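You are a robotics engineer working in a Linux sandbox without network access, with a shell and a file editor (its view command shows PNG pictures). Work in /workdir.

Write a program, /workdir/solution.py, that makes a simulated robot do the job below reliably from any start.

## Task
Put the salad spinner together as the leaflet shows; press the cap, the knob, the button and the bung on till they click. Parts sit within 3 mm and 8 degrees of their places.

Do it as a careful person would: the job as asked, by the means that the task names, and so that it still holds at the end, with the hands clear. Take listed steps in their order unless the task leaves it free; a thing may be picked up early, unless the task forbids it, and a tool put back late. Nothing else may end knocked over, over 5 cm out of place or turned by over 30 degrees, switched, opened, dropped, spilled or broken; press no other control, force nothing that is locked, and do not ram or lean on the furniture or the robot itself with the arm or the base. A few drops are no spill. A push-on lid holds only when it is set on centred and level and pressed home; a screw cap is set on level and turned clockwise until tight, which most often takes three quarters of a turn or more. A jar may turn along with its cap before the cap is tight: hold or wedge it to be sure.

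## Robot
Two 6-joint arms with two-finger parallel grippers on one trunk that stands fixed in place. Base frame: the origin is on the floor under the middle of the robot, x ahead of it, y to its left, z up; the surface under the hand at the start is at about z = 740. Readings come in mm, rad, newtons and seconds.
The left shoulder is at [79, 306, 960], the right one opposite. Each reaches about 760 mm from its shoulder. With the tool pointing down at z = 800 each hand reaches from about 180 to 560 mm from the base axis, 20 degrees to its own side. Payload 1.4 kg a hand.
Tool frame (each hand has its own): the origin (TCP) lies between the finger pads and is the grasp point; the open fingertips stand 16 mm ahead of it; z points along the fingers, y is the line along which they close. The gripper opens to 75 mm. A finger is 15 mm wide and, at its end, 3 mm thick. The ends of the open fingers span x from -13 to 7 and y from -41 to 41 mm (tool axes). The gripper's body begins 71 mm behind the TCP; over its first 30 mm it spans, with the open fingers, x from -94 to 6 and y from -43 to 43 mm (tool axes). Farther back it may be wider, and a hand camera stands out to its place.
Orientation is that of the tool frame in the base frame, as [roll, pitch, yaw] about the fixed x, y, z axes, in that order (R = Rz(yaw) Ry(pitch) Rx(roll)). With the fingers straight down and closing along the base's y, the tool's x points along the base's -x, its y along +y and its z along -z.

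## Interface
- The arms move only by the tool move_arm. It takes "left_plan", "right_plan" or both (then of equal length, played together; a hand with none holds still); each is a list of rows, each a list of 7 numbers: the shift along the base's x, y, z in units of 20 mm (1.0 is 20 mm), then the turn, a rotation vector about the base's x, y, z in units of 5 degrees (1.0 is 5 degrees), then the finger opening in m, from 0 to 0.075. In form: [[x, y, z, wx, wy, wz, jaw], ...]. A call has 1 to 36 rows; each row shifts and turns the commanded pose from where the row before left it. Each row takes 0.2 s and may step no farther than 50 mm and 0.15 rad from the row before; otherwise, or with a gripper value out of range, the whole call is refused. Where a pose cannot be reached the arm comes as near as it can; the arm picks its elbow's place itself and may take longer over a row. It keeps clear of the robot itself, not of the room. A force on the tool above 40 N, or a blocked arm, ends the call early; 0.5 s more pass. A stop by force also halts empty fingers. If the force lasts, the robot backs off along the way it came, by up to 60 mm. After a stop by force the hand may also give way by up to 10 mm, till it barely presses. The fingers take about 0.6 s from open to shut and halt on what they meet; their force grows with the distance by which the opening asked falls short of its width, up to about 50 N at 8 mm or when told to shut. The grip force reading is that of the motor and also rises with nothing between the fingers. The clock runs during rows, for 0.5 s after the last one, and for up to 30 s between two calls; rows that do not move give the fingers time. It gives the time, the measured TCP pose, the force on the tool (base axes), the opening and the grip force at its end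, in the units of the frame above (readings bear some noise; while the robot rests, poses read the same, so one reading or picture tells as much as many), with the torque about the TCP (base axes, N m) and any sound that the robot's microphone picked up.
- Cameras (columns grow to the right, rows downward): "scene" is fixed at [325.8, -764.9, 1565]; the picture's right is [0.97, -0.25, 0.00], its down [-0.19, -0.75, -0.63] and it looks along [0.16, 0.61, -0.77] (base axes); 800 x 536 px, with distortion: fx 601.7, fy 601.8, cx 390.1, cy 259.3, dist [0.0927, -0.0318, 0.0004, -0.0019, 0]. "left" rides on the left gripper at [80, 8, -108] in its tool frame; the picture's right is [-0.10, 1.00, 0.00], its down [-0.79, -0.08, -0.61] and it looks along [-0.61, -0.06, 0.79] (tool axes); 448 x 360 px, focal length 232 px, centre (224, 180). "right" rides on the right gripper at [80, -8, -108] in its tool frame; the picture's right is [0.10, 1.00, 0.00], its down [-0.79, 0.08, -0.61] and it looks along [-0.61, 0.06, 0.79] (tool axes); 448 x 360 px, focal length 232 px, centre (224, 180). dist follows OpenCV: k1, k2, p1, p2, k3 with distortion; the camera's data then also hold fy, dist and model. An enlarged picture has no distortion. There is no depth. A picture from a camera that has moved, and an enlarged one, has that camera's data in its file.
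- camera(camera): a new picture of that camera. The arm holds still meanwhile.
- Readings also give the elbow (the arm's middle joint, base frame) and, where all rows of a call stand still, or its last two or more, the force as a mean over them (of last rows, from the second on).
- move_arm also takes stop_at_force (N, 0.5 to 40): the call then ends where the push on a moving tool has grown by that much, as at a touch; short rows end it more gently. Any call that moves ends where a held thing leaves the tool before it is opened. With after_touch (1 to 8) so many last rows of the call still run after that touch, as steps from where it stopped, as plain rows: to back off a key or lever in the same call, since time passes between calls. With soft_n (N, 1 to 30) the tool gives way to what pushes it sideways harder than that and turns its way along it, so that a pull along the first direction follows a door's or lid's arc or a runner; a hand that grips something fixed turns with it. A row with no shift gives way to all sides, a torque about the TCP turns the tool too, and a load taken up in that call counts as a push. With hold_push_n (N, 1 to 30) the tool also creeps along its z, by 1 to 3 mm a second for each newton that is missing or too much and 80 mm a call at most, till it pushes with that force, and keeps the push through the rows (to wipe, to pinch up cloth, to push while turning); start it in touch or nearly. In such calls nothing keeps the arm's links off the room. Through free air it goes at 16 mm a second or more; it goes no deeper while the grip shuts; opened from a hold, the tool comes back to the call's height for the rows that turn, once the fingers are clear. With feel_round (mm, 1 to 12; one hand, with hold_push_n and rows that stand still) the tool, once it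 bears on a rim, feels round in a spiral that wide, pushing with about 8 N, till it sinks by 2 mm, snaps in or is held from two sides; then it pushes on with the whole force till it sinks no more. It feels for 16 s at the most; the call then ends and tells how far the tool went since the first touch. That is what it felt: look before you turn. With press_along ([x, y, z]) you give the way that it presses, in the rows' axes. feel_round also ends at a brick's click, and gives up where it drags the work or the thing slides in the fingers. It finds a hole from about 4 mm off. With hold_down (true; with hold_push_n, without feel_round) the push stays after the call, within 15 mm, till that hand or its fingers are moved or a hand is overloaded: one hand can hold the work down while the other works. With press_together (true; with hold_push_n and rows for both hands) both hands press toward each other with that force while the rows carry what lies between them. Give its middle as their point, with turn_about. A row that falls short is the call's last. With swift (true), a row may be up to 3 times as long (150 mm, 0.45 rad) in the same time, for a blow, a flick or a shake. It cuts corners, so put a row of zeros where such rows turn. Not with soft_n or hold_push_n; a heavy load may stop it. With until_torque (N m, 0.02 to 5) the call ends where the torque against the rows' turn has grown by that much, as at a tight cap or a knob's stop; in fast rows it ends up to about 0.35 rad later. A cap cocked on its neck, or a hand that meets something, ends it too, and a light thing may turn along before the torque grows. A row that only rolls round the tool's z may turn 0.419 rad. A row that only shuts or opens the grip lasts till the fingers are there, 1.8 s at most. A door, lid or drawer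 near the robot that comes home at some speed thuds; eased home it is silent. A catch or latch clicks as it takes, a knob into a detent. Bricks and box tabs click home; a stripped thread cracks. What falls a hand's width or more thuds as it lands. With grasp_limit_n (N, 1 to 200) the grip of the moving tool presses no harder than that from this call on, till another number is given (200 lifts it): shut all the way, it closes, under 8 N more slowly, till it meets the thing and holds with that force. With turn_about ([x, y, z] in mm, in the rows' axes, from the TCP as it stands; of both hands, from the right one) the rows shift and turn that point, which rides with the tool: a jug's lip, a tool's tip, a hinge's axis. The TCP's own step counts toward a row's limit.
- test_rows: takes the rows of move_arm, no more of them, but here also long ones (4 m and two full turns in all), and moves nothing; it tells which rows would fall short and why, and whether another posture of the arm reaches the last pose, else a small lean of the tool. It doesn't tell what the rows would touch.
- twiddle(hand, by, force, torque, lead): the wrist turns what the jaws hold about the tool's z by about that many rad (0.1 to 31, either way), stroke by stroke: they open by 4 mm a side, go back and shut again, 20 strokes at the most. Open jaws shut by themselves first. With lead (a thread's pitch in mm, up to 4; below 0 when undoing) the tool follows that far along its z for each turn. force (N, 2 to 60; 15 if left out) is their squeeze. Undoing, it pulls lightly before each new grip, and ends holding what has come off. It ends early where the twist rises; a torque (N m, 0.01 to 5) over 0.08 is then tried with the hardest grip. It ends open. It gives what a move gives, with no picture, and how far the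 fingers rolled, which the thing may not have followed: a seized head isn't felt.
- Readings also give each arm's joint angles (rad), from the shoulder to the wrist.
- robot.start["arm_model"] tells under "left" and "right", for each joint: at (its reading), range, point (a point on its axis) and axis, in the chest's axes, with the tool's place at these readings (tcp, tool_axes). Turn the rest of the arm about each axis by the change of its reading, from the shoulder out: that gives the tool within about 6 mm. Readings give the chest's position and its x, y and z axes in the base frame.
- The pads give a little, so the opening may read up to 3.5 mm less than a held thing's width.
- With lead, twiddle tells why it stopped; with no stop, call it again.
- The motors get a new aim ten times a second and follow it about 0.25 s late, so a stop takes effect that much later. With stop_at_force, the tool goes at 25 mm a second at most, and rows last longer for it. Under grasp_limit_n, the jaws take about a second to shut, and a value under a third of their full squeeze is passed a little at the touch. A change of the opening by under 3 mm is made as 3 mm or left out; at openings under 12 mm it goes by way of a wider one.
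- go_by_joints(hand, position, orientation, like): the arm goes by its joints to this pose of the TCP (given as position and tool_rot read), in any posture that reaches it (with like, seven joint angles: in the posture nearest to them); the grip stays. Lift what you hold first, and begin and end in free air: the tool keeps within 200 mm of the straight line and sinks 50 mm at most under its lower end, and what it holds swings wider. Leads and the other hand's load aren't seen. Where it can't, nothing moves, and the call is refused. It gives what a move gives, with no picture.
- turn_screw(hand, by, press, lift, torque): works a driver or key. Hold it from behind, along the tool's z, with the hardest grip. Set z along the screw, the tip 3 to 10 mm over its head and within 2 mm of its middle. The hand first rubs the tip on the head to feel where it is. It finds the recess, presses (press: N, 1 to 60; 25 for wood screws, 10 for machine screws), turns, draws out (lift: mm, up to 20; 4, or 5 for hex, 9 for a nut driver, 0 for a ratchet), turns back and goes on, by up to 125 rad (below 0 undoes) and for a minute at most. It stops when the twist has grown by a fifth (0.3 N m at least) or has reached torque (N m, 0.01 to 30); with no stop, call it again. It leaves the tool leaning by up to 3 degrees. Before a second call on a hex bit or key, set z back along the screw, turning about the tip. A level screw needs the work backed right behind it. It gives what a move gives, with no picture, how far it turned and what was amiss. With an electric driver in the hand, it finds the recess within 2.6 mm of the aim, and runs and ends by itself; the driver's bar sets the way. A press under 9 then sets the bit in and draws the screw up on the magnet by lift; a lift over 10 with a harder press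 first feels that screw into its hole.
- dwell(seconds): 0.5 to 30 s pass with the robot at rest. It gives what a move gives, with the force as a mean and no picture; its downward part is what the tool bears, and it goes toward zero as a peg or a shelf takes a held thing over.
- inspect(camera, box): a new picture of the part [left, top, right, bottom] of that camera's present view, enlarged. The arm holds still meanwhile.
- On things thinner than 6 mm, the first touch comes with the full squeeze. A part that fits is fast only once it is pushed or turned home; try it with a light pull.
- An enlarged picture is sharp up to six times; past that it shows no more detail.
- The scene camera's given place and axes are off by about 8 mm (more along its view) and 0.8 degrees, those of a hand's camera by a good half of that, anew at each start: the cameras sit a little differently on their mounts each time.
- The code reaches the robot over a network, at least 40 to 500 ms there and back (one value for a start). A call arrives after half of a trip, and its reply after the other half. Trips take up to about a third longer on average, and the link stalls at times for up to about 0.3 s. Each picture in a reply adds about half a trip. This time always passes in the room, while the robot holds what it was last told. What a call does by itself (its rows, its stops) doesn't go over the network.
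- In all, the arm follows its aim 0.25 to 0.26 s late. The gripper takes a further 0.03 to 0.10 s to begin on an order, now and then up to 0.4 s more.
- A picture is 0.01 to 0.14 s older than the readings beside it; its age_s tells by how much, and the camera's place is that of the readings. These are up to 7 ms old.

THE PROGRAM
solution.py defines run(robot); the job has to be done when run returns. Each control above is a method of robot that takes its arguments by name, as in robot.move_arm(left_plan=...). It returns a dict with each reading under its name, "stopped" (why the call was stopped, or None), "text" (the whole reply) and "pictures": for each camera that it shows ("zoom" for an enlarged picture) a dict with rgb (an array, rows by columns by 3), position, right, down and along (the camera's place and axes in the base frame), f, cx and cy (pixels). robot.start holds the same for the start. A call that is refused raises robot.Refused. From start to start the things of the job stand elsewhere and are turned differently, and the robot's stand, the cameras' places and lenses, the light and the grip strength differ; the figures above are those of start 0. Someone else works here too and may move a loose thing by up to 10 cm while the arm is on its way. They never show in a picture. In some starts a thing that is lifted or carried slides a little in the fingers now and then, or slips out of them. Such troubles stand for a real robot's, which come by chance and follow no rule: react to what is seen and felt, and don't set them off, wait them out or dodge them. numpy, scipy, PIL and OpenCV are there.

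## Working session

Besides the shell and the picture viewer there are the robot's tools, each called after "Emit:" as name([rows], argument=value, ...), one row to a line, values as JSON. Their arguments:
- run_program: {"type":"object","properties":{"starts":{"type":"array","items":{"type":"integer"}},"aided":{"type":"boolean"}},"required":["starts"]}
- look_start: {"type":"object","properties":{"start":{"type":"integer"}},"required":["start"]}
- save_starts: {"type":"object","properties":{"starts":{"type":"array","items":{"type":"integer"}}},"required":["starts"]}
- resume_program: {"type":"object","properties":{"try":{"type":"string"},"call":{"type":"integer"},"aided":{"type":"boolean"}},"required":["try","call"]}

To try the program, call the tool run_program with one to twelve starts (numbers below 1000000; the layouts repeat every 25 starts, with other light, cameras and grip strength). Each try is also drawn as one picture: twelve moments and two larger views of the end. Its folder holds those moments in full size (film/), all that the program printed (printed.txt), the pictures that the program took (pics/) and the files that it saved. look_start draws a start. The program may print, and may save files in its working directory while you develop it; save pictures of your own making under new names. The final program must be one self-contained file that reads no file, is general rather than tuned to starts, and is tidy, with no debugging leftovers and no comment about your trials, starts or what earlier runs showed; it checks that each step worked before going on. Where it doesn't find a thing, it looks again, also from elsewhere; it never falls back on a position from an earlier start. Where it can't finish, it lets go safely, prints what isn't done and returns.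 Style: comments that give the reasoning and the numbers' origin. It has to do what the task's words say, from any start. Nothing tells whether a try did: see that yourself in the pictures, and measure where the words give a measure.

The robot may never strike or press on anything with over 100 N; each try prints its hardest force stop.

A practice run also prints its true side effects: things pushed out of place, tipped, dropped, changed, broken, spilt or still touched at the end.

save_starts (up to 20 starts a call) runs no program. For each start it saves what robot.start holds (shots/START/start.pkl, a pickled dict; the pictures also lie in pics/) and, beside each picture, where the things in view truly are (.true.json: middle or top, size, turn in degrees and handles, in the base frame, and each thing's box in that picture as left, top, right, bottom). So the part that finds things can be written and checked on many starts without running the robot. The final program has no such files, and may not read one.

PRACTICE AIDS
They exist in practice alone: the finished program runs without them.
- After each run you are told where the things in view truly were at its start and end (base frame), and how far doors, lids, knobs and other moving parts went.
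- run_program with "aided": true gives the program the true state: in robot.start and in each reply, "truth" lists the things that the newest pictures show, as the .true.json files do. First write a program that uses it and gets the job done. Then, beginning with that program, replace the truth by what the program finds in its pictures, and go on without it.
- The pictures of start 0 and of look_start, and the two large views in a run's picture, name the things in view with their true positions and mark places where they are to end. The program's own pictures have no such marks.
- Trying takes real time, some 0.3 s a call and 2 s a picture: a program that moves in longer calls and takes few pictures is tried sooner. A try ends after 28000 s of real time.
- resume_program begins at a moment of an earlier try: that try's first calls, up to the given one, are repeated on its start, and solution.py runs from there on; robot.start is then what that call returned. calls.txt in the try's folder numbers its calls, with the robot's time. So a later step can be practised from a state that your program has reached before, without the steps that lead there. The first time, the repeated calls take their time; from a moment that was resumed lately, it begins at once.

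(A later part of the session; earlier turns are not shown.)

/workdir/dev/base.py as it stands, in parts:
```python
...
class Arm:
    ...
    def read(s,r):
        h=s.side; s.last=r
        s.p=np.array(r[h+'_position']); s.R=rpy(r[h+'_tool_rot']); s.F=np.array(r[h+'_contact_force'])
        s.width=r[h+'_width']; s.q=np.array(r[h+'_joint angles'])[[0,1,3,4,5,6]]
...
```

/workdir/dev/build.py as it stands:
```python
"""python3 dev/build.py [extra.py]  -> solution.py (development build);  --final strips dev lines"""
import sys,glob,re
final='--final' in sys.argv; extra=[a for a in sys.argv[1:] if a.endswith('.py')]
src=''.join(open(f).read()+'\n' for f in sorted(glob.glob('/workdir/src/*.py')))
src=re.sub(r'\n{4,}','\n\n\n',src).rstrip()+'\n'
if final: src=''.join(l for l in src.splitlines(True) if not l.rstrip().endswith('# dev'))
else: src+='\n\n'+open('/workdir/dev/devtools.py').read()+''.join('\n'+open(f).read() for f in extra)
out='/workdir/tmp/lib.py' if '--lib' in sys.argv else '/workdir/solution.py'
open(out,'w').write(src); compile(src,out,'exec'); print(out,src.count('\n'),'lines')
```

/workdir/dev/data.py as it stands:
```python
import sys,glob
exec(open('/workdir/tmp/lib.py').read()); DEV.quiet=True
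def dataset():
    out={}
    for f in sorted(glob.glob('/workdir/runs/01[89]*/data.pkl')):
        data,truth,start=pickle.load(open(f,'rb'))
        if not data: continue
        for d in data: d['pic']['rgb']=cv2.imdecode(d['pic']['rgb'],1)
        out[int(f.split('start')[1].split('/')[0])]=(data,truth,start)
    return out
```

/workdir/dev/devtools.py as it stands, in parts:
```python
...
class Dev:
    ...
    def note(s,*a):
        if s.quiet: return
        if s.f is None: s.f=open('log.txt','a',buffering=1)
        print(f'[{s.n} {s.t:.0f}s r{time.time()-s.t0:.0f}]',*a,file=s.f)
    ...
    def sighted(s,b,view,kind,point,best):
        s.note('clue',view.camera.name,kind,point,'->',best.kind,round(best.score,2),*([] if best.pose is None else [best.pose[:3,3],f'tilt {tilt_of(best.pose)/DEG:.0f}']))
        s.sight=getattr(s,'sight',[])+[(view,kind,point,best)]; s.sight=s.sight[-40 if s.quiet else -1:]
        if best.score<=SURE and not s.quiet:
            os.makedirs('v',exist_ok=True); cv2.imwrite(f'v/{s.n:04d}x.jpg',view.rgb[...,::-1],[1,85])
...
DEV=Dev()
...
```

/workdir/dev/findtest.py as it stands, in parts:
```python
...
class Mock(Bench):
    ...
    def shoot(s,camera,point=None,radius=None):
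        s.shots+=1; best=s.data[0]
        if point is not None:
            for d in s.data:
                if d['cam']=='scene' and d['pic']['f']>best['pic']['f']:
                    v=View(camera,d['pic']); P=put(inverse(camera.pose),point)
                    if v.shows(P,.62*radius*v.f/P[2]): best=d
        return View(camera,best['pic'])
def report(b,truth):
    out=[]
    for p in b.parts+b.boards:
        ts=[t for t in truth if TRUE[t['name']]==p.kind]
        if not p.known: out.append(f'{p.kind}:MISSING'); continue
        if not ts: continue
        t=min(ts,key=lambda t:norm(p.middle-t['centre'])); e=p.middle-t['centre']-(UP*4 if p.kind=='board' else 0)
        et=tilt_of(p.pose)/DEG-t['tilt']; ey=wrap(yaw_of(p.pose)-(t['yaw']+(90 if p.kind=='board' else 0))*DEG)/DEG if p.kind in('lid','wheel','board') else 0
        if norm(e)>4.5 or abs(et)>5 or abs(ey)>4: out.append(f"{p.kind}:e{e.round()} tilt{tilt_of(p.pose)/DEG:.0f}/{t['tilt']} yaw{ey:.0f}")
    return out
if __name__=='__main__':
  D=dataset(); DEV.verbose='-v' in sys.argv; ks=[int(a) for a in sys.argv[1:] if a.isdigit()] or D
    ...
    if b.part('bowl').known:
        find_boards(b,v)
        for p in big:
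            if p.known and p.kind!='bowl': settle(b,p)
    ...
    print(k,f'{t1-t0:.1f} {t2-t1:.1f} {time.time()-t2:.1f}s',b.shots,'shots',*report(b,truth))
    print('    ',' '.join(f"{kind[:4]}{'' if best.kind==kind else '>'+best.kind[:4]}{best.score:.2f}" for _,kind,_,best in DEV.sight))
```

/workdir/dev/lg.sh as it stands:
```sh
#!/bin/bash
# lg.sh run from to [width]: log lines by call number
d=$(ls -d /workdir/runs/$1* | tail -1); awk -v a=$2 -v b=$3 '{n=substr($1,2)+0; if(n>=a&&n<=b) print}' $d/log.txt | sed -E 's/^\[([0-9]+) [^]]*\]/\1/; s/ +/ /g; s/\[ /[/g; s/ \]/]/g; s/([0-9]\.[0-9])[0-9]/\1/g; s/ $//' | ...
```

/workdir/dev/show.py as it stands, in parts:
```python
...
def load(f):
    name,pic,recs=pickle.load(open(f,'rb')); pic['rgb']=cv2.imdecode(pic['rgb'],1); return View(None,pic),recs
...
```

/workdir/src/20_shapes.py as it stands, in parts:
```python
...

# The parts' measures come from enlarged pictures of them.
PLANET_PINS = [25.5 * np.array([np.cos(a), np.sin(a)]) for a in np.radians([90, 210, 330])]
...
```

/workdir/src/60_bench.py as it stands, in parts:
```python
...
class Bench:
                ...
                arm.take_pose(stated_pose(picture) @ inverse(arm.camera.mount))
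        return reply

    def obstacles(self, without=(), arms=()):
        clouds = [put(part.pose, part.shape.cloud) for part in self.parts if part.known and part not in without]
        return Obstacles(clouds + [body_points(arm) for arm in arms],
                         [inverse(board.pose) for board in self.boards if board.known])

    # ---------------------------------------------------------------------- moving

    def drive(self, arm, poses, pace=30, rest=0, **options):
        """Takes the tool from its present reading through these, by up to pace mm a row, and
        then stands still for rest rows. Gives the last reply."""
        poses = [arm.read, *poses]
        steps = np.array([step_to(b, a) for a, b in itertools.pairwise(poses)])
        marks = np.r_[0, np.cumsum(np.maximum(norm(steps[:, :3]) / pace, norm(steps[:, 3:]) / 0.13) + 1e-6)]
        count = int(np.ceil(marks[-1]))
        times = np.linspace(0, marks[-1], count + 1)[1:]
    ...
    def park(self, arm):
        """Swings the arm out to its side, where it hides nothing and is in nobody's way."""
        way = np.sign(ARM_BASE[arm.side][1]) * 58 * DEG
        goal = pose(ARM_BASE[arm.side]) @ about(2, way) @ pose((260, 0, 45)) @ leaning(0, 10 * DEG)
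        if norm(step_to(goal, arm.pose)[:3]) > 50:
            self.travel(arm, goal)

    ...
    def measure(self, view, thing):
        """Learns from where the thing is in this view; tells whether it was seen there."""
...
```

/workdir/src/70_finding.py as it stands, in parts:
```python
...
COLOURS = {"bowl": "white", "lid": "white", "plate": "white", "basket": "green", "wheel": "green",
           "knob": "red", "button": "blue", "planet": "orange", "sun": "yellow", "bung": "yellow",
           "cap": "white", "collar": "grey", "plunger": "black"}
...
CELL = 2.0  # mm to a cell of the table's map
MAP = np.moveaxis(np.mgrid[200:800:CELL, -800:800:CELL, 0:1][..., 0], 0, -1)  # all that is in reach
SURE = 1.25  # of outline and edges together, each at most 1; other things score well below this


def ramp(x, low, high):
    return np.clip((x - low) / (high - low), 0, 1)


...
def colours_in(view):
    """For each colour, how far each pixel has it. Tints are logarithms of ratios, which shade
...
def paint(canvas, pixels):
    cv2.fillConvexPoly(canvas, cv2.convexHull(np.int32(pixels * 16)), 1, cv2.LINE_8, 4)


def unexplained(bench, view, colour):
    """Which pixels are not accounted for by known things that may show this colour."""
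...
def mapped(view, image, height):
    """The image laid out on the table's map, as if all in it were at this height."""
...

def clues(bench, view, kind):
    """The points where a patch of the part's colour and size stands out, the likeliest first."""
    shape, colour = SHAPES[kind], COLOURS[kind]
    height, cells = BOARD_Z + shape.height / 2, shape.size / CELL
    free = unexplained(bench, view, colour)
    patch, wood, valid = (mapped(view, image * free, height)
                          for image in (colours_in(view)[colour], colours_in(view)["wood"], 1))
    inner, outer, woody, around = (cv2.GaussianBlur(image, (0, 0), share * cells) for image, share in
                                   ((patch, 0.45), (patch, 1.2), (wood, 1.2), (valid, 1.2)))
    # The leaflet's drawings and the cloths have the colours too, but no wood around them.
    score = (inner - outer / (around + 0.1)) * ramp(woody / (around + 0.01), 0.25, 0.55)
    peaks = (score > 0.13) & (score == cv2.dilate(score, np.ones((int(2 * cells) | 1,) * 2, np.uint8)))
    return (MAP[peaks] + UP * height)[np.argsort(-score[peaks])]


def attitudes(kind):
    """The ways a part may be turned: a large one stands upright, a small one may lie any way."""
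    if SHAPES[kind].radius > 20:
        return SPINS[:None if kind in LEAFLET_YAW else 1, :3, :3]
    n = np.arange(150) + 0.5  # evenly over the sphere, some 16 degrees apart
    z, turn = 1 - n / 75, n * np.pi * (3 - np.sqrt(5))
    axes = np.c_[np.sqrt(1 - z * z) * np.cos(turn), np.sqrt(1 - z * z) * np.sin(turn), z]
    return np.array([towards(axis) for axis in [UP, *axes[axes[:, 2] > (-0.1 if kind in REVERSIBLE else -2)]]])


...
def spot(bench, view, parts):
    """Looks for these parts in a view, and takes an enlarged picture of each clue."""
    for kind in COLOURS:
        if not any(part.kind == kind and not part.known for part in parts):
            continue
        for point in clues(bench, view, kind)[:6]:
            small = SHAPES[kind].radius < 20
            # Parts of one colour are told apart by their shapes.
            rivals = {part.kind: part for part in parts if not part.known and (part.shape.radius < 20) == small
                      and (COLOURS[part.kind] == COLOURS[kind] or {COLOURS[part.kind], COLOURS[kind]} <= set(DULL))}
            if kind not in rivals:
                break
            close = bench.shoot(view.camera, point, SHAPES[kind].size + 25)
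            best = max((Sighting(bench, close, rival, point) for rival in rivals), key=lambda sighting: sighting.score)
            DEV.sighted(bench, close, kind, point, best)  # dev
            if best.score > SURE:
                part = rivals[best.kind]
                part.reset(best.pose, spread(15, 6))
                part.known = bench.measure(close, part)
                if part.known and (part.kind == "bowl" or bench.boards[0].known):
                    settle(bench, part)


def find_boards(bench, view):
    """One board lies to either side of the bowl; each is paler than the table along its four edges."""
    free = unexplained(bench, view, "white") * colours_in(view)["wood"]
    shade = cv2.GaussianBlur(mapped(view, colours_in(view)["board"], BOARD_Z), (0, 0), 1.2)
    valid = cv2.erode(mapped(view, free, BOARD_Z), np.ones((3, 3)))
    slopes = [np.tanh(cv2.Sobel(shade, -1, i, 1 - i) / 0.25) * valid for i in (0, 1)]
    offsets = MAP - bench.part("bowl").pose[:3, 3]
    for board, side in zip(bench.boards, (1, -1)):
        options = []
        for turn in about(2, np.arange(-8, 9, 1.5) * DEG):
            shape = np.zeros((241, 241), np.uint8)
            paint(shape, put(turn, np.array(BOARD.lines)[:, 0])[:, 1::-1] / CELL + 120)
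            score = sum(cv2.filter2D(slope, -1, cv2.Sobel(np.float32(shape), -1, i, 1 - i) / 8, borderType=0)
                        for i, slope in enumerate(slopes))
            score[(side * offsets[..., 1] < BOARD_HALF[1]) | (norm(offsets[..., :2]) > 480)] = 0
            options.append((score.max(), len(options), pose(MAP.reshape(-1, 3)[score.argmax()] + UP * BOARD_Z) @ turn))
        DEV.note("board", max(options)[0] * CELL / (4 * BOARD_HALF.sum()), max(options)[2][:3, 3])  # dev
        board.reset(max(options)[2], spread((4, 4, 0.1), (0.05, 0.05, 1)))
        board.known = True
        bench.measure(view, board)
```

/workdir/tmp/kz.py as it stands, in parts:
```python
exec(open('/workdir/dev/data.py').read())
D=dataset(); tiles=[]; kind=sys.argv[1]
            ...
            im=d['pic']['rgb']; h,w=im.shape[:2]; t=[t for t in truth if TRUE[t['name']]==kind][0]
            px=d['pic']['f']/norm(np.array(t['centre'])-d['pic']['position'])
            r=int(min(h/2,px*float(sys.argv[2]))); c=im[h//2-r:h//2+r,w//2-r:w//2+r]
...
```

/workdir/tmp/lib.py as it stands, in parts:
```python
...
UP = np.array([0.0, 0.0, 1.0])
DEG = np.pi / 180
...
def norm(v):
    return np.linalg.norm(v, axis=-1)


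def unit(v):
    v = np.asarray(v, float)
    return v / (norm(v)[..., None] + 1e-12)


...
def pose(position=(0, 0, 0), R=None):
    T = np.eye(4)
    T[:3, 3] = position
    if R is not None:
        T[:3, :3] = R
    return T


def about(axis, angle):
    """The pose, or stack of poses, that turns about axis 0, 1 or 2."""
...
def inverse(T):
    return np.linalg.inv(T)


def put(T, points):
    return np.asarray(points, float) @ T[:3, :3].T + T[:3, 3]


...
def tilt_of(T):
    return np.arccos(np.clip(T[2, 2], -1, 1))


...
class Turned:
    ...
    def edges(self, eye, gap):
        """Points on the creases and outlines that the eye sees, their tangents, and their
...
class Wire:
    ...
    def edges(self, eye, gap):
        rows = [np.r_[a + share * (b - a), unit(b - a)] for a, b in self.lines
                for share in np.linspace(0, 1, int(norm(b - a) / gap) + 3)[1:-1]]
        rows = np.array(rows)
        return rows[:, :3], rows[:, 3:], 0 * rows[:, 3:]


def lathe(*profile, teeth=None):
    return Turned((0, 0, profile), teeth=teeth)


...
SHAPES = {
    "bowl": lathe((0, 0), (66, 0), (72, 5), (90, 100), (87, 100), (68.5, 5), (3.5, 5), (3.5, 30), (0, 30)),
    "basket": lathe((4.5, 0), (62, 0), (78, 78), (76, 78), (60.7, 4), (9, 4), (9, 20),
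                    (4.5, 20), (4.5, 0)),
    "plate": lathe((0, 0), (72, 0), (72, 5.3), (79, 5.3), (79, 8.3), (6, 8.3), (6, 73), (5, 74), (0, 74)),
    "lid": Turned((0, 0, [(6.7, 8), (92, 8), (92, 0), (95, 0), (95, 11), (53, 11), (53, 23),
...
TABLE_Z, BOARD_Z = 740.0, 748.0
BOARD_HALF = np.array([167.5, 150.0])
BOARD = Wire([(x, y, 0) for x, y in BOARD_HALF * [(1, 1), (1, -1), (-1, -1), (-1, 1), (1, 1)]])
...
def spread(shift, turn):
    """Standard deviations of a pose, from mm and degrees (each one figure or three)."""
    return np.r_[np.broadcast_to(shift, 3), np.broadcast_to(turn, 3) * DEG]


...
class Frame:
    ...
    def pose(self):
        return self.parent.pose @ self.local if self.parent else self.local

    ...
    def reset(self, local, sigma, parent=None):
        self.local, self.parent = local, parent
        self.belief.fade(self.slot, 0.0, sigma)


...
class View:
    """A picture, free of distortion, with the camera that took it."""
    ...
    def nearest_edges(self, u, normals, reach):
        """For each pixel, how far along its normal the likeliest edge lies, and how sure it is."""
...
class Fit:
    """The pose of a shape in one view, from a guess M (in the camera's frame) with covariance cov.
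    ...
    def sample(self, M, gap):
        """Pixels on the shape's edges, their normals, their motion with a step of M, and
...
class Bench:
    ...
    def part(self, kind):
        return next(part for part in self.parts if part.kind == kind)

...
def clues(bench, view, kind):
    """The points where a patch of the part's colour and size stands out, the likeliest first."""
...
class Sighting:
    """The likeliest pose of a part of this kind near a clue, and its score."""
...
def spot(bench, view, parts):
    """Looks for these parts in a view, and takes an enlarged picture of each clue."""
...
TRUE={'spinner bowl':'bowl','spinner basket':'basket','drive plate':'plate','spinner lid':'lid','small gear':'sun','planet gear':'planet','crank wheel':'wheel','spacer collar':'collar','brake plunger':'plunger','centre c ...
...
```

View /workdir/tmp/k.png

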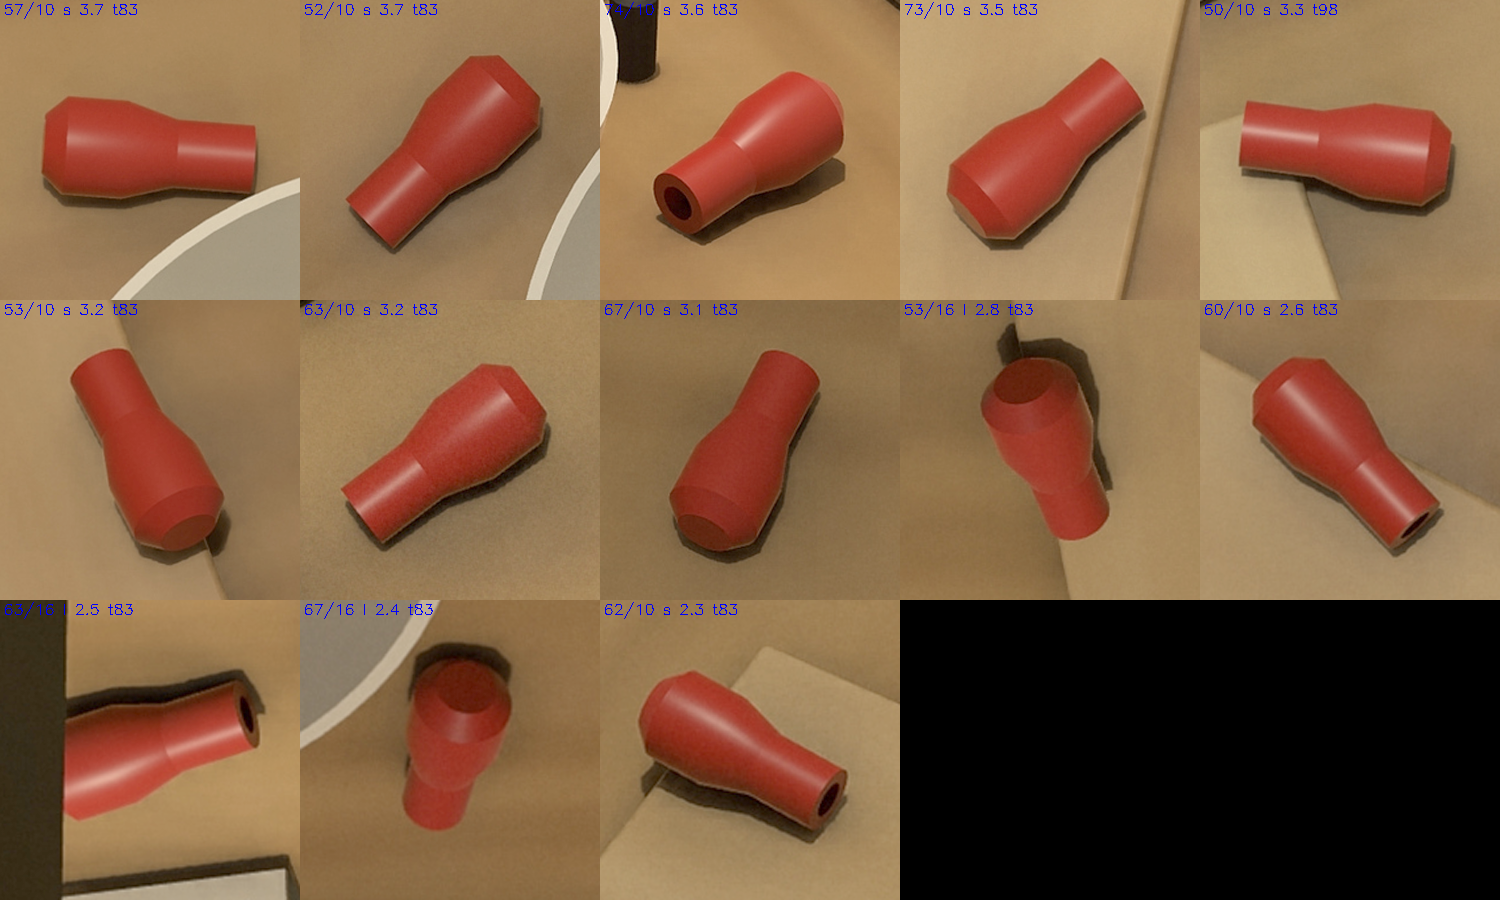

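```bash
cd /workdir && cat > tmp/kfit.py <<'E'
exec(open('/workdir/dev/findtest.py').read().split("if __name__")[0])
D=dataset()
def knob(p): return lathe((0,17),(p[6],17),(p[6],0),(p[0],0),(p[0],p[1]),(p[2],p[3]),(p[2],p[4]),(p[5],49),(0,49))
p=np.array([7.8,18,11.5,30,44,7,4.3]); SHAPES['knob']=knob(p)
V=[]
for k,(data,truth,start) in D.items():
    b=Mock(data,start); v=b.shoot(b.scene); spot(b,v,[b.part('bowl')])
    t=[t for t in truth if TRUE[t['name']]=='knob'][0]
    c=clues(b,v,'knob')[0]; z=View(b.scene,data[10]['pic']); s=Sighting(b,z,'knob',c)
    print(k,round(s.score,2),round(tilt_of(s.pose)/DEG),t['tilt'])
    if abs(tilt_of(s.pose)/DEG-t['tilt'])<12:
        M=inverse(b.scene.pose)@s.pose; mid=put(M,SHAPES['knob'].middle); M[:3,3]+=unit(mid)*(norm(np.array(t['centre'])-z.camera.mount[:3,3])-norm(mid)); V.append([z,M])
no=lambda p:np.zeros(len(p),bool)
def cost(p,upd=False):
    sh=knob(p); c=0
    for e in V:
        f=Fit(e[0],sh,e[1],np.diag(spread((.3,.3,.5),1)**2),no)
        if upd: e[1]=f.pose
        u,n,_,_=f.sample(f.pose,2); d,sure=e[0].nearest_edges(u,n,3); c+=np.mean(1-sure/(1+(d/.7)**2))
    return c/len(V)
for it in range(5):
    cost(p,True); best=cost(p,True)
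    for i in range(7):
        for s in(1,-1):
            q=p.copy(); q[i]+=s*[.2,.5,.2,.5,.4,.25,.2][i]; c=cost(q)
            if c<best: best,p=c,q; break
    print(best,p)
E
python3 tmp/kfit.py
```

```text
50 1.6 99 98
53 1.54 83 83
63 1.58 84 83
73 1.67 83 83
52 1.6 85 83
57 1.57 85 83
60 1.44 74 83
62 1.62 84 83
67 1.66 83 83
74 1.59 85 83
0.31615994243181517 [ 7.8 17.5 11.3 30.5 44.4  7.   4.3]
0.29029041304184694 [ 7.8  17.5  11.3  30.   44.    6.75  4.3 ]
0.3106112020425398 [ 7.8  17.5  11.3  30.   44.    6.75  4.3 ]
0.3117366134514158 [ 7.8  17.5  11.3  30.   44.    6.75  4.3 ]
0.3107291366797232 [ 7.8  17.5  11.3  30.   44.    6.75  4.3 ]
```

```bash
cd /workdir && sed -i 's|"knob": lathe(.*|"knob": lathe((0, 17), (4.3, 17), (4.3, 0), (7.8, 0), (7.8, 17.7), (11.4, 30), (11.4, 44), (6.9, 49), (0, 49)),|' src/20_shapes.py && cat > tmp/w.py <<'E'
exec(open('/workdir/dev/data.py').read())
D=dataset(); tiles=[]
for k,(data,truth,start) in D.items():
    c=cv2.resize(data[0]['pic']['rgb'],(480,322),interpolation=cv2.INTER_AREA)[...,::-1].copy(); cv2.putText(c,f"{k} {np.round(data[0]['pic']['position'])}",(3,14),0,.5,(0,255,255),1); tiles.append(c)
while len(tiles)%4: tiles.append(0*tiles[0])
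cv2.imwrite('tmp/k.png',np.vstack([np.hstack(tiles[i:i+4]) for i in range(0,len(tiles),4)]))
P=np.array([pickle.load(open(f,'rb'))['pictures']['scene']['position'] for f in glob.glob('shots/*/start.pkl')]); print(P.min(0),P.max(0),len(P))
E
python3 tmp/w.py
```

```text
[ -18.1 -986.7 1442.7] [ 408.1  822.6 1920.5] 40
```

View /workdir/tmp/k.png

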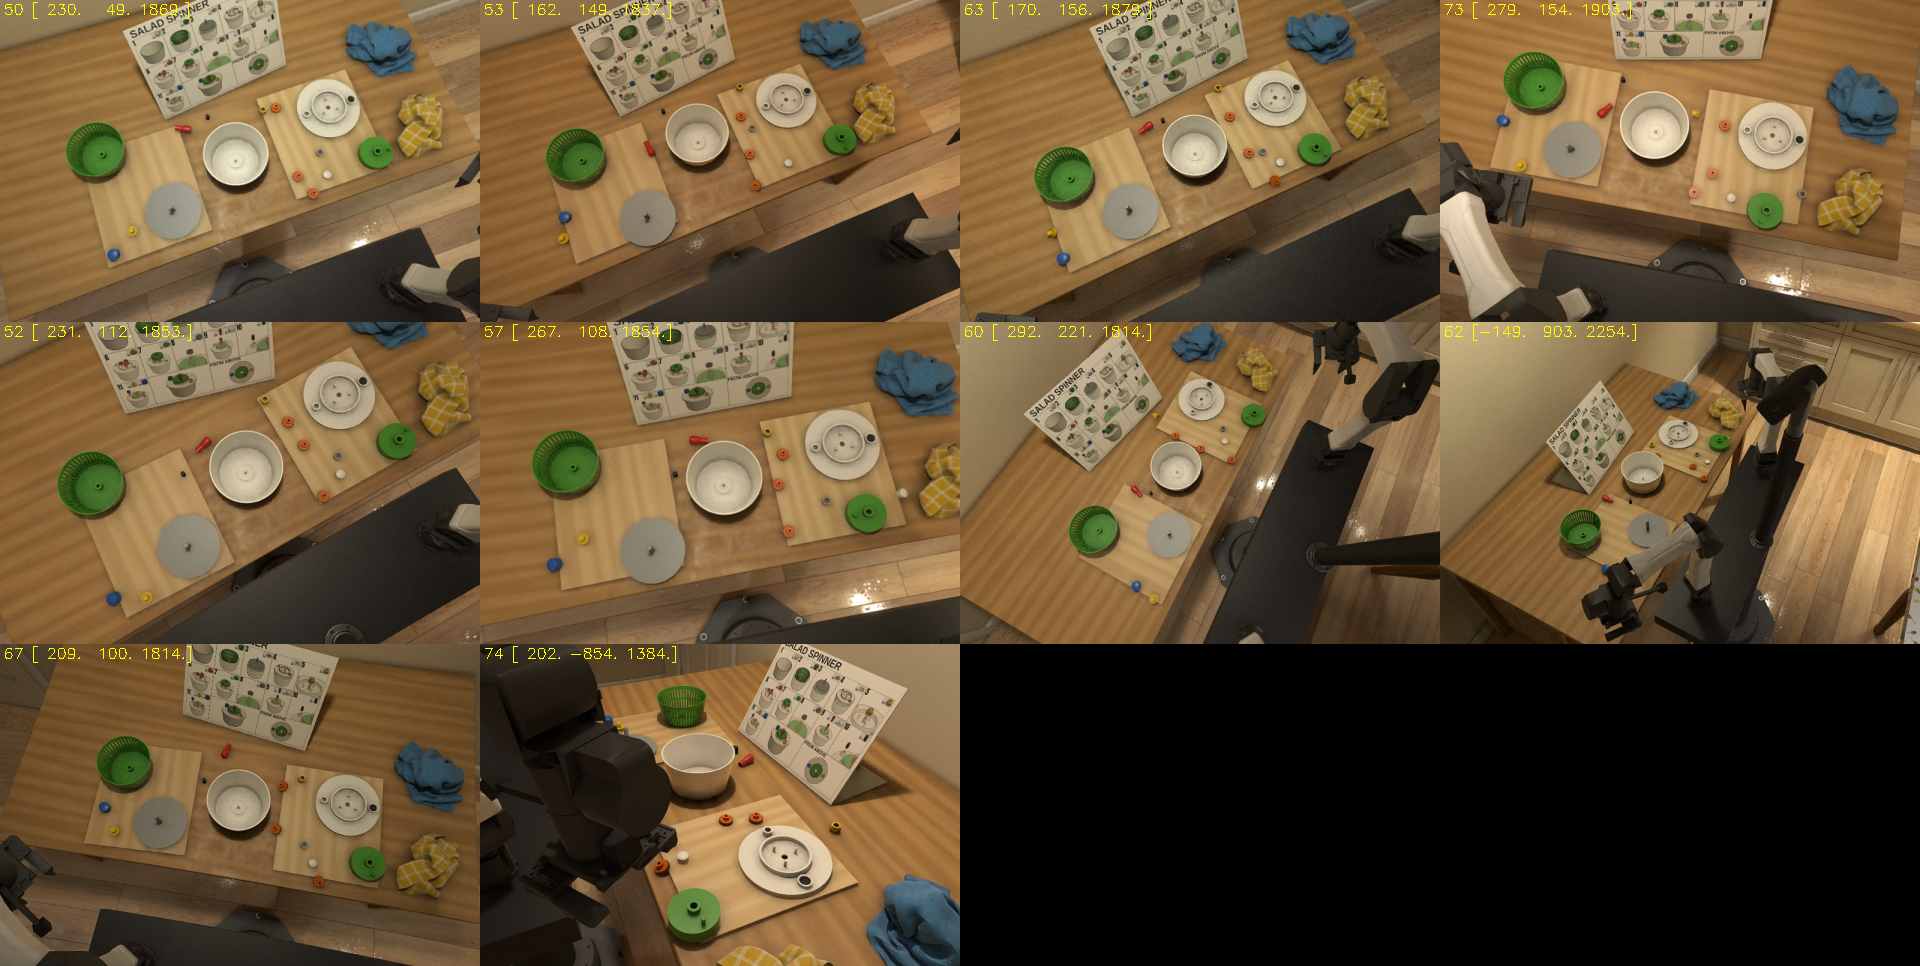

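```bash
cd /workdir && grep -h -i -E "heard|left the tool" runs/01[3-7]*/log.txt | cut -c1-230 | head -20; echo; grep -h -E "move . 2 \[-?0\. +-?0\. +-?0\.\]" runs/01[5-7]*/log.txt | sed -E 's/.*F/F/' | head -40 | paste - - ; dev/lg.sh 017 470 505 | grep -v fit
```

```text
[357 617s r1247] move r 20 [ 71.93 237.78 131.93] -> [ 459.8 -177.4  946. ] F [-2.3 -1.1 -1.1] w 0.0 38.4  stopped in row 10 (right hand): the held thing left the tool; the commanded pose is now the measured one right joints allow
[484 637s r672] move l 1 [-0.27  0.15 -2.5 ] -> [506.1  31.7 919.8] F [ 0.1 -0.2  8.4] w 22.6 57.2  heard: snap
[549 715s r860] move l 1 [-0.06  0.08 -2.5 ] -> [509.8 107.6 880.1] F [0.9 0.1 8. ] w 28.7 57.4  heard: snap
[630 806s r1114] move l 1 [-0.46 -0.29 -2.5 ] -> [501.6 -49.  886.1] F [-3.   1.   8.7] w 11.6 57.3  heard: snap

F [-5.4 -1.4 -0.5] w 16.7 57.4 	F [ 0.3 -0.9  1.3] w 26.6 0.0 
F [0.4 0.1 3.5] w 11.0 56.5 	F [-1.5  1.4 -1.1] w 20.0 0.1 
F [-0.5 -0.1  0. ] w 4.4 56.9 	F [ 0.9 -0.1  1. ] w 13.4 0.0 
F [4.1 1.7 1. ] w 17.7 56.9 	F [ 0.5 -0.1  1. ] w 25.7 0.1 
F [-3.6 -1.4  0.8] w 12.5 56.7 	F [-1.6 -1.1 -0.1] w 12.5 56.3 
F [-2.8 -1.7  0.1] w 22.6 0.0 	F [ 3.1 -2.5 -0.5] w 27.8 56.6 
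F [ 2.7 -2.6 -0.2] w 28.2 23.0 	F [ 3.5 -3.4  0.7] w 12.5 57.3 
F [-0.7 -0.1  1.8] w 22.4 0.0 	F [-1.6 -0.8  0.8] w 12.5 57.4 
F [ 0.7 -0.3  1.1] w 22.4 0.0 	F [0.3 0.7 1.8] w 22.6 56.5 
F [3.1 2.  0.1] w 32.6 0.1 	F [ 1.3 -0.3  1. ] w 20.4 56.9 
F [-0.5 -0.5 -0.7] w 30.2 0.0 	F [-2.   3.7  2.8] w 22.6 57.4 
F [-0.8 -1.   1.8] w 32.5 0.0 	F [0.8 0.3 0.7] w 28.7 57.8 
F [-4.1  2.1 -1.3] w 38.6 0.1 	F [-0.8  0.1  1.8] w 11.6 57.2 
F [-1.5  1.2  4.7] w 20.5 0.0 	
472 seen at [0.7 0.3 18.7] slant 0.5 doubt 0.2
473 move l 2 [-0.7 -0.3 -7.2] -> [502.2 33.8 929.8] F [1.3 0.4 0.8] w 22.6 57.0
473 steer 11.5 at [-1.5 1.2 10.1] slant 0.4 doubt 0.3
476 seen at [-0.4 0.9 10.2] slant 0.4 doubt 0.2
477 move l 1 [0.4 -0.8 0.7] -> [503.8 33. 930.5] F [-3.6 2.4 -1.2] w 22.6 57.4
477 steer 11.0 at [0.3 0.4 10.8] slant 0.4 doubt 0.2
478 move l 1 [-0.3 -0.3 -2.] -> [503.3 31.5 930.5] F [0.2 0.7 1.] w 22.6 57.4
478 steer 8.8 at [-0.0 -1.0 10.8] slant 0.5 doubt 0.3
479 move l 1 [0.0 1.0 -2.] -> [503.7 31.7 928.2] F [-0.5 0.4 0.3] w 22.6 57.1
479 steer 8.8 at [0.1 -1.1 8.4] slant 0.5 doubt 0.4
480 move l 1 [-0.0 1.1 -2.] -> [503.4 32.6 925.3] F [-0.4 0.7 0.8] w 22.6 56.9
480 steer 6.5 at [-0.6 -0.7 5.6] slant 0.4 doubt 0.4
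481 move l 1 [0.6 0.7 -2.] -> [503.9 32.9 923.9] F [0. 0.1 1.5] w 22.6 56.6
481 steer 3.6 at [-0.2 -0.6 4.2] slant 0.3 doubt 0.4
482 move l 1 [0.2 0.6 -0.9] -> [503.8 33.7 921.3] F [-0.7 0.1 0.5] w 22.6 56.9
482 steer 3.3 at [-0.3 0.2 1.6] slant 0.3 doubt 0.4
483 move l 1 [0.3 -0.2 -2.5] -> [504. 32.7 920.8] F [0.1 -0.3 2.5] w 22.6 57.0
483 steer -0.8 at [0.2 -0.1 1.1] slant 0.4 doubt 0.5
484 move l 1 [-0.2 0.1 -2.5] -> [506.1 31.7 919.8] F [0.1 -0.2 8.4] w 22.6 57.2 heard: snap
484 steer -1.4 at [2.4 -1.5 -0.0] slant 1.0 doubt 0.5
485 move l 1 [-2.4 1.4 -2.5] -> [505.3 32.6 919.2] F [0.5 -0.5 11.4] w 22.6 57.5
485 steer -2.5 at [1.6 -0.9 -0.7] slant 1.4 doubt 0.5
486 move l 1 [-1.3 0.6 -2.4] -> [505.4 31.3 918.9] F [-4.4 2. 6.2] w 22.6 57.1
486 steer -3.2 at [2.0 -1.5 -0.9] slant 1.1 doubt 0.5
487 move l 1 [-1.8 1.2 -2.4] -> [505.7 31.7 918.5] F [-5.3 3.1 7.2] w 22.6 57.2
487 steer -3.4 at [1.9 -1.4 -1.2] slant 0.6 doubt 0.5
488 move l 1 [-1.9 1.4 -2.5] -> [505. 32. 917.9] F [-0.3 0.5 13.9] w 22.6 57.3
488 steer -3.7 at [1.3 -1.0 -1.8] slant 0.7 doubt 0.5
489 move l 1 [-1.3 1.0 -2.5] -> [504.1 32.5 917.5] F [-2.4 1.7 16.4] w 22.6 56.8
489 steer -4.3 at [0.5 -0.6 -2.3] slant 1.1 doubt 0.5
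490 move l 1 [-0.3 0.3 -2.4] -> [504.6 31.5 917.2] F [-3.8 2.7 14.2] w 22.6 56.6
490 steer -4.8 at [1.1 -1.1 -2.5] slant 0.8 doubt 0.6
491 move l 1 [-1.1 1.1 -2.5] -> [504.6 32.6 916.6] F [-2.9 1.1 18.8] w 22.6 57.2
491 steer -5.0 at [0.9 -0.7 -3.1] slant 1.0 doubt 0.6
492 move l 1 [-0.6 0.5 -2.4] -> [505.7 33. 915.8] F [-5.4 3.2 19.5] w 22.6 57.3
492 steer -5.7 at [1.4 -0.9 -3.8] slant 0.5 doubt 0.6
493 move l 1 [-1.4 0.9 -2.5] -> [505.6 33.3 915.2] F [-4.9 2.7 24.5] w 22.6 56.6
493 steer -6.4 at [1.4 -0.6 -4.5] slant 0.8 doubt 0.6
494 move l 1 [-1.4 0.6 -2.5] -> [504.3 33.2 914.] F [-5.8 2.6 24.6] w 22.6 56.8
494 steer -7.0 at [0.6 -0.1 -5.7] slant 1.2 doubt 0.6
495 move l 1 [-0.3 -0.0 -2.4] -> [505.2 33.2 912.8] F [-6.3 3.8 23.7] w 22.6 57.2
495 steer -8.3 at [1.0 -0.4 -6.8] slant 0.5 doubt 0.6
496 move l 1 [-1.1 0.4 -1.8] -> [503.3 33.2 910.4] F [-5.5 2.4 25.3] w 22.6 57.4
496 steer -8.7 at [-0.3 0.4 -9.1] slant 0.4 doubt 0.6
499 seen at [0.0 0.1 -4.8] slant 0.2 doubt 2.3
500 move l 10 [14.4 -12.9 22.8] -> [505.3 30.5 918.] F [-6.5 3.8 11.4] w 22.6 57.2
501 move l 2 [0. 0. 0.] -> [503.9 30.9 910.7] F [-0.8 -1. 1.8] w 32.5 0.0
502 move l 3 [1.2 0.2 27.9] -> [508.2 29.5 934.5] F [-0.4 0.3 -1.3] w 32.5 0.2
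505 seen at [-0.1 -0.1 0.3] slant 0.2 doubt 0.3
505 truth [([510.0, 40.0, 898.0], 0, [890.0, 905.0])] [([508.0, 40.0, 790.0], 0, [740.0, 840.0])]
505 ===== button left lean 20 w 30 drop 0.0 cost 0.6
```

```bash
cd /workdir && python3 - <<'E'
import re
p='src/70_finding.py'; s=open(p).read()
s=s.replace('''SURE = 1.25  # of outline and edges together, each at most 1; other things score well below this
''','''# Outline and edges each score 1 at the most. A stain or a shadow may pass for a small part up to
# 1.35; nothing else comes near a large one, though its own shadow takes some of its outline.
SURE_SMALL, SURE_LARGE = 1.4, 1.2
''')
old=s[s.index('def clues('):s.index('def attitudes(')]
new='''def clues(bench, view, kind):
    """The points where a patch of the part's colour and size stands out, the likeliest first."""
    shape, colour = SHAPES[kind], COLOURS[kind]
    height, cells = BOARD_Z + shape.height / 2, shape.size / CELL
    free, tints = unexplained(bench, view, colour), colours_in(view)
    # The leaflet's drawings and the cloths have the colours too, but neither wood nor parts around them.
    ground = np.maximum(tints["wood"], 1 - unexplained(bench, view, "white"))
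    patch, ground, valid = (mapped(view, image * free, height) for image in (tints[colour], ground, 1))
    inner, outer, ground, around = (cv2.GaussianBlur(image, (0, 0), share * cells) for image, share in
                                    ((patch, 0.45), (patch, 1.2), (ground, 1.2), (valid, 1.2)))
    score = (inner - outer / (around + 0.1)) * ramp(ground / (around + 0.01), 0.25, 0.55) * bench.in_area(MAP)
    peaks = (score > 0.13) & (score == cv2.dilate(score, np.ones((int(2 * cells) | 1,) * 2, np.uint8)))
    return (MAP[peaks] + UP * height)[np.argsort(-score[peaks])]


'''
s=s.replace(old,new)
s=s.replace("if best.score > SURE:","if best.score > (SURE_SMALL if small else SURE_LARGE):").replace("spread(15, 6))","spread(30, 8))")
old=s[s.index('def find_boards('):]
new='''def board_slopes(bench, view):
    """How the wood gets paler along x and along y of the map; last, where the view shows that."""
    free = unexplained(bench, view, "white") * colours_in(view)["wood"]
    shade = cv2.GaussianBlur(mapped(view, colours_in(view)["board"], BOARD_Z), (0, 0), 1.2)
    valid = cv2.erode(mapped(view, free, BOARD_Z), np.ones((3, 3)))
    return np.array([np.tanh(cv2.Sobel(shade, -1, i, 1 - i) / 0.25) * valid for i in (0, 1)] + [valid])


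def find_boards(bench, slopes):
    """One board lies to either side of the bowl; each is paler than the table along its four edges."""
    offsets = MAP - bench.part("bowl").pose[:3, 3]
    for board, side in zip(bench.boards, (1, -1)):
        options = []
        for turn in about(2, np.arange(-8, 9, 1.0) * DEG):
            shape = np.zeros((241, 241), np.uint8)
            paint(shape, put(turn, np.array(BOARD.lines)[:, 0])[:, 1::-1] / CELL + 120)
            score = sum(cv2.filter2D(slopes[i] / (slopes[2] + 0.5), -1, cv2.Sobel(np.float32(shape), -1, i, 1 - i) / 8,
                                     borderType=cv2.BORDER_CONSTANT) for i in (0, 1))
            # The bowl stands on the table, so the board begins beyond its foot.
            score[(side * offsets[..., 1] < BOARD_HALF[1] + 55) | (norm(offsets[..., :2]) > 480)] = 0
            options.append((score.max(), len(options), pose(MAP.reshape(-1, 3)[score.argmax()] + UP * BOARD_Z) @ turn))
        DEV.note("board", max(options)[0] * CELL / (4 * BOARD_HALF.sum()), max(options)[2][:3, 3])  # dev
        board.reset(max(options)[2], spread((3, 3, 0.1), (0.05, 0.05, 0.8)))
        board.known = True
'''
s=s.replace(old,new); open(p,'w').write(s)
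p='src/60_bench.py'; s=open(p).read()
s=s.replace('''    # ---------------------------------------------------------------------- moving
''','''    def in_area(self, points):
        """Which points lie where the things are. The table's front edge runs just before the boards."""
        if not self.boards[0].known:
            return np.ones(points.shape[:-1], bool)
        corners = np.vstack([put(board.pose, np.array(BOARD.lines)[:, 0]) for board in self.boards])
        return np.all((points > corners.min(0) - (25, 150, np.inf)) & (points < corners.max(0) + (90, 150, np.inf)), -1)

    # ---------------------------------------------------------------------- moving
''').replace("* 58 * DEG","* 85 * DEG")
open(p,'w').write(s)
p='dev/devtools.py'; s=open(p).read(); s=s.replace("best.score<=SURE and","best.score<=SURE_SMALL and"); open(p,'w').write(s)
p='dev/findtest.py'; s=open(p).read()
s=s.replace("    out=[]\n","    out=[]; off=b.part('bowl').middle-[t for t in truth if t['name']=='spinner bowl'][0]['centre']; off[2]=0\n").replace("e=p.middle-t['centre']-","e=p.middle-off-t['centre']-").replace("norm(e)>4.5 or","norm(e[:2])>12 or abs(e[2])>3 or")
s=s.replace("        find_boards(b,v)\n","        find_boards(b,board_slopes(b,v)); [b.measure(v,t) for t in b.boards]\n")
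s=s.replace("    print('    ',","    print('     B',*DEV.boards); DEV.boards=[]\n    print('    ',").replace("D=dataset();","D=dataset(); DEV.boards=[]; DEV.note=lambda *a:a[0]=='board' and DEV.boards.append(round(a[1],2));")
open(p,'w').write(s)
E
python3 dev/build.py --lib && (python3 dev/findtest.py 50 53 63 73 52 > tmp/p1.txt & python3 dev/findtest.py 57 60 62 67 74 > tmp/p2.txt; wait); cat tmp/p1.txt tmp/p2.txt
```

```text
/workdir/tmp/lib.py 1803 lines
50 3.8 1.1 10.8s 16 shots sun:e[-3.  0.  5.] tilt1/0 yaw0
     B 0.49 0.54
     bowl>lid1.72 bowl1.54 plat1.85 bask1.76 whee1.78 knob1.66 butt1.81 plan1.75 plan1.74 plan1.75 sun>bung1.85 sun1.62 cap1.80 coll1.71 plun1.82
53 3.3 1.2 12.0s 17 shots knob:e[-4.  1.  4.] tilt83/83 yaw0
     B 0.35 0.51
     bowl>lid1.73 bowl1.75 plat1.85 bask1.86 whee1.81 knob1.56 butt1.78 plan1.73 plan1.78 plan1.78 sun>bung1.77 sun1.66 cap1.79 coll1.73 plun0.96 plun1.87
63 2.8 1.3 13.2s 20 shots sun:e[-3.  3.  8.] tilt1/0 yaw0
     B 0.46 0.53
     bowl>lid1.74 bowl>plat1.83 bowl1.78 bask1.86 whee1.79 knob1.63 butt1.78 plan1.73 plan1.81 plan1.80 sun>bung1.64 sun1.65 cap1.78 coll1.71 plun1.13 plun0.81 plun1.11 plun1.04 plun1.83
73 3.2 1.0 10.6s 16 shots board:e[  -1. -557.   -0.] tilt0/0 yaw0
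     B 0.41 0.57
     bowl>lid1.71 bowl1.53 plat1.81 bask1.87 whee1.79 knob1.73 butt1.86 plan1.77 plan1.70 plan1.67 sun>bung1.84 sun1.58 cap1.88 coll1.75 plun1.85
52 3.3 1.1 12.3s 21 shots sun:e[-2.  4.  9.] tilt1/0 yaw0 planet:e[ 0. -1.  4.] tilt1/0 yaw0
     B 0.5 0.52
     bowl>lid1.73 bowl1.77 plat1.83 bask1.88 whee1.80 knob1.65 butt1.88 plan1.73 plan1.77 plan1.80 sun>bung1.84 sun1.63 cap>coll1.72 cap1.78 plun0.00 plun0.51 plun0.00 plun0.00 plun0.86 plun1.84
57 3.8 1.2 11.3s 16 shots sun:e[-5.  1.  8.] tilt1/0 yaw0 planet:e[-3.  2.  3.] tilt1/0 yaw0 planet:e[-3.  1.  3.] tilt1/0 yaw0
     B 0.39 0.55
     bowl>lid1.72 bowl1.76 plat1.87 bask1.85 whee1.80 knob1.63 butt1.88 plan1.76 plan1.70 plan1.77 sun>bung1.86 sun1.60 cap1.88 coll1.70 plun1.91
60 3.5 1.2 12.8s 20 shots knob:e[-3.  3.  2.] tilt74/83 yaw0 plunger:MISSING button:e[-7.  1.  1.] tilt11/0 yaw0
     B 0.48 0.49
     bowl>lid1.75 bowl1.76 plat1.89 bask1.89 whee1.83 knob1.48 butt1.89 plan1.66 plan1.65 plan1.66 sun>bung1.90 sun1.54 cap1.78 coll1.74 plun0.70 plun0.73 plun1.02 plun0.85 plun1.31
62 3.8 1.3 16.1s 24 shots plate:e[-1. -2. -8.] tilt1/0 yaw0 planet:MISSING plunger:e[ 2. -4. -8.] tilt0/0 yaw0 button:MISSING bung:MISSING board:e[153.   2.   0.] tilt0/0 yaw-1
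     B 0.2 0.42
     bowl>lid1.68 bowl1.40 plat1.68 bask1.83 whee1.81 knob1.65 butt0.80 plan1.61 plan1.60 plan1.18 plan0.00 plan0.00 sun1.73 bung0.97 bung1.02 bung0.92 bung1.20 bung1.15 bung0.00 cap1.76 coll1.92 plun0.99 plun1.78
67 3.2 1.3 10.5s 16 shots board:e[   6. -568.   -0.] tilt0/0 yaw-2
     B 0.48 0.54
     bowl>lid1.73 bowl1.80 plat1.78 bask1.87 whee1.79 knob1.67 butt1.81 plan1.77 plan1.60 plan1.74 sun>bung1.88 sun1.58 cap1.83 coll1.69 plun1.93
74 3.4 1.0 19.5s 29 shots plate:MISSING sun:e[-11.  -9.   1.] tilt0/0 yaw0 wheel:e[-14.   5.   1.] tilt0/0 yaw-1 collar:MISSING plunger:e[ 4. -3. -4.] tilt3/0 yaw0 button:MISSING bung:MISSING
     B 0.13 0.47
     bowl>lid1.67 bowl1.25 plat0.76 plat0.91 plat0.59 bask1.68 whee1.82 plat0.77 plat0.90 knob1.63 butt0.81 butt1.19 butt0.92 plan1.81 plan1.82 plan1.66 sun1.71 bung0.83 bung0.98 bung1.05 bung1.13 cap1.56 coll>plun1.18 coll>plun1.20 coll1.07 coll>plun1.15 coll>plun1.08 coll>plun1.68
```

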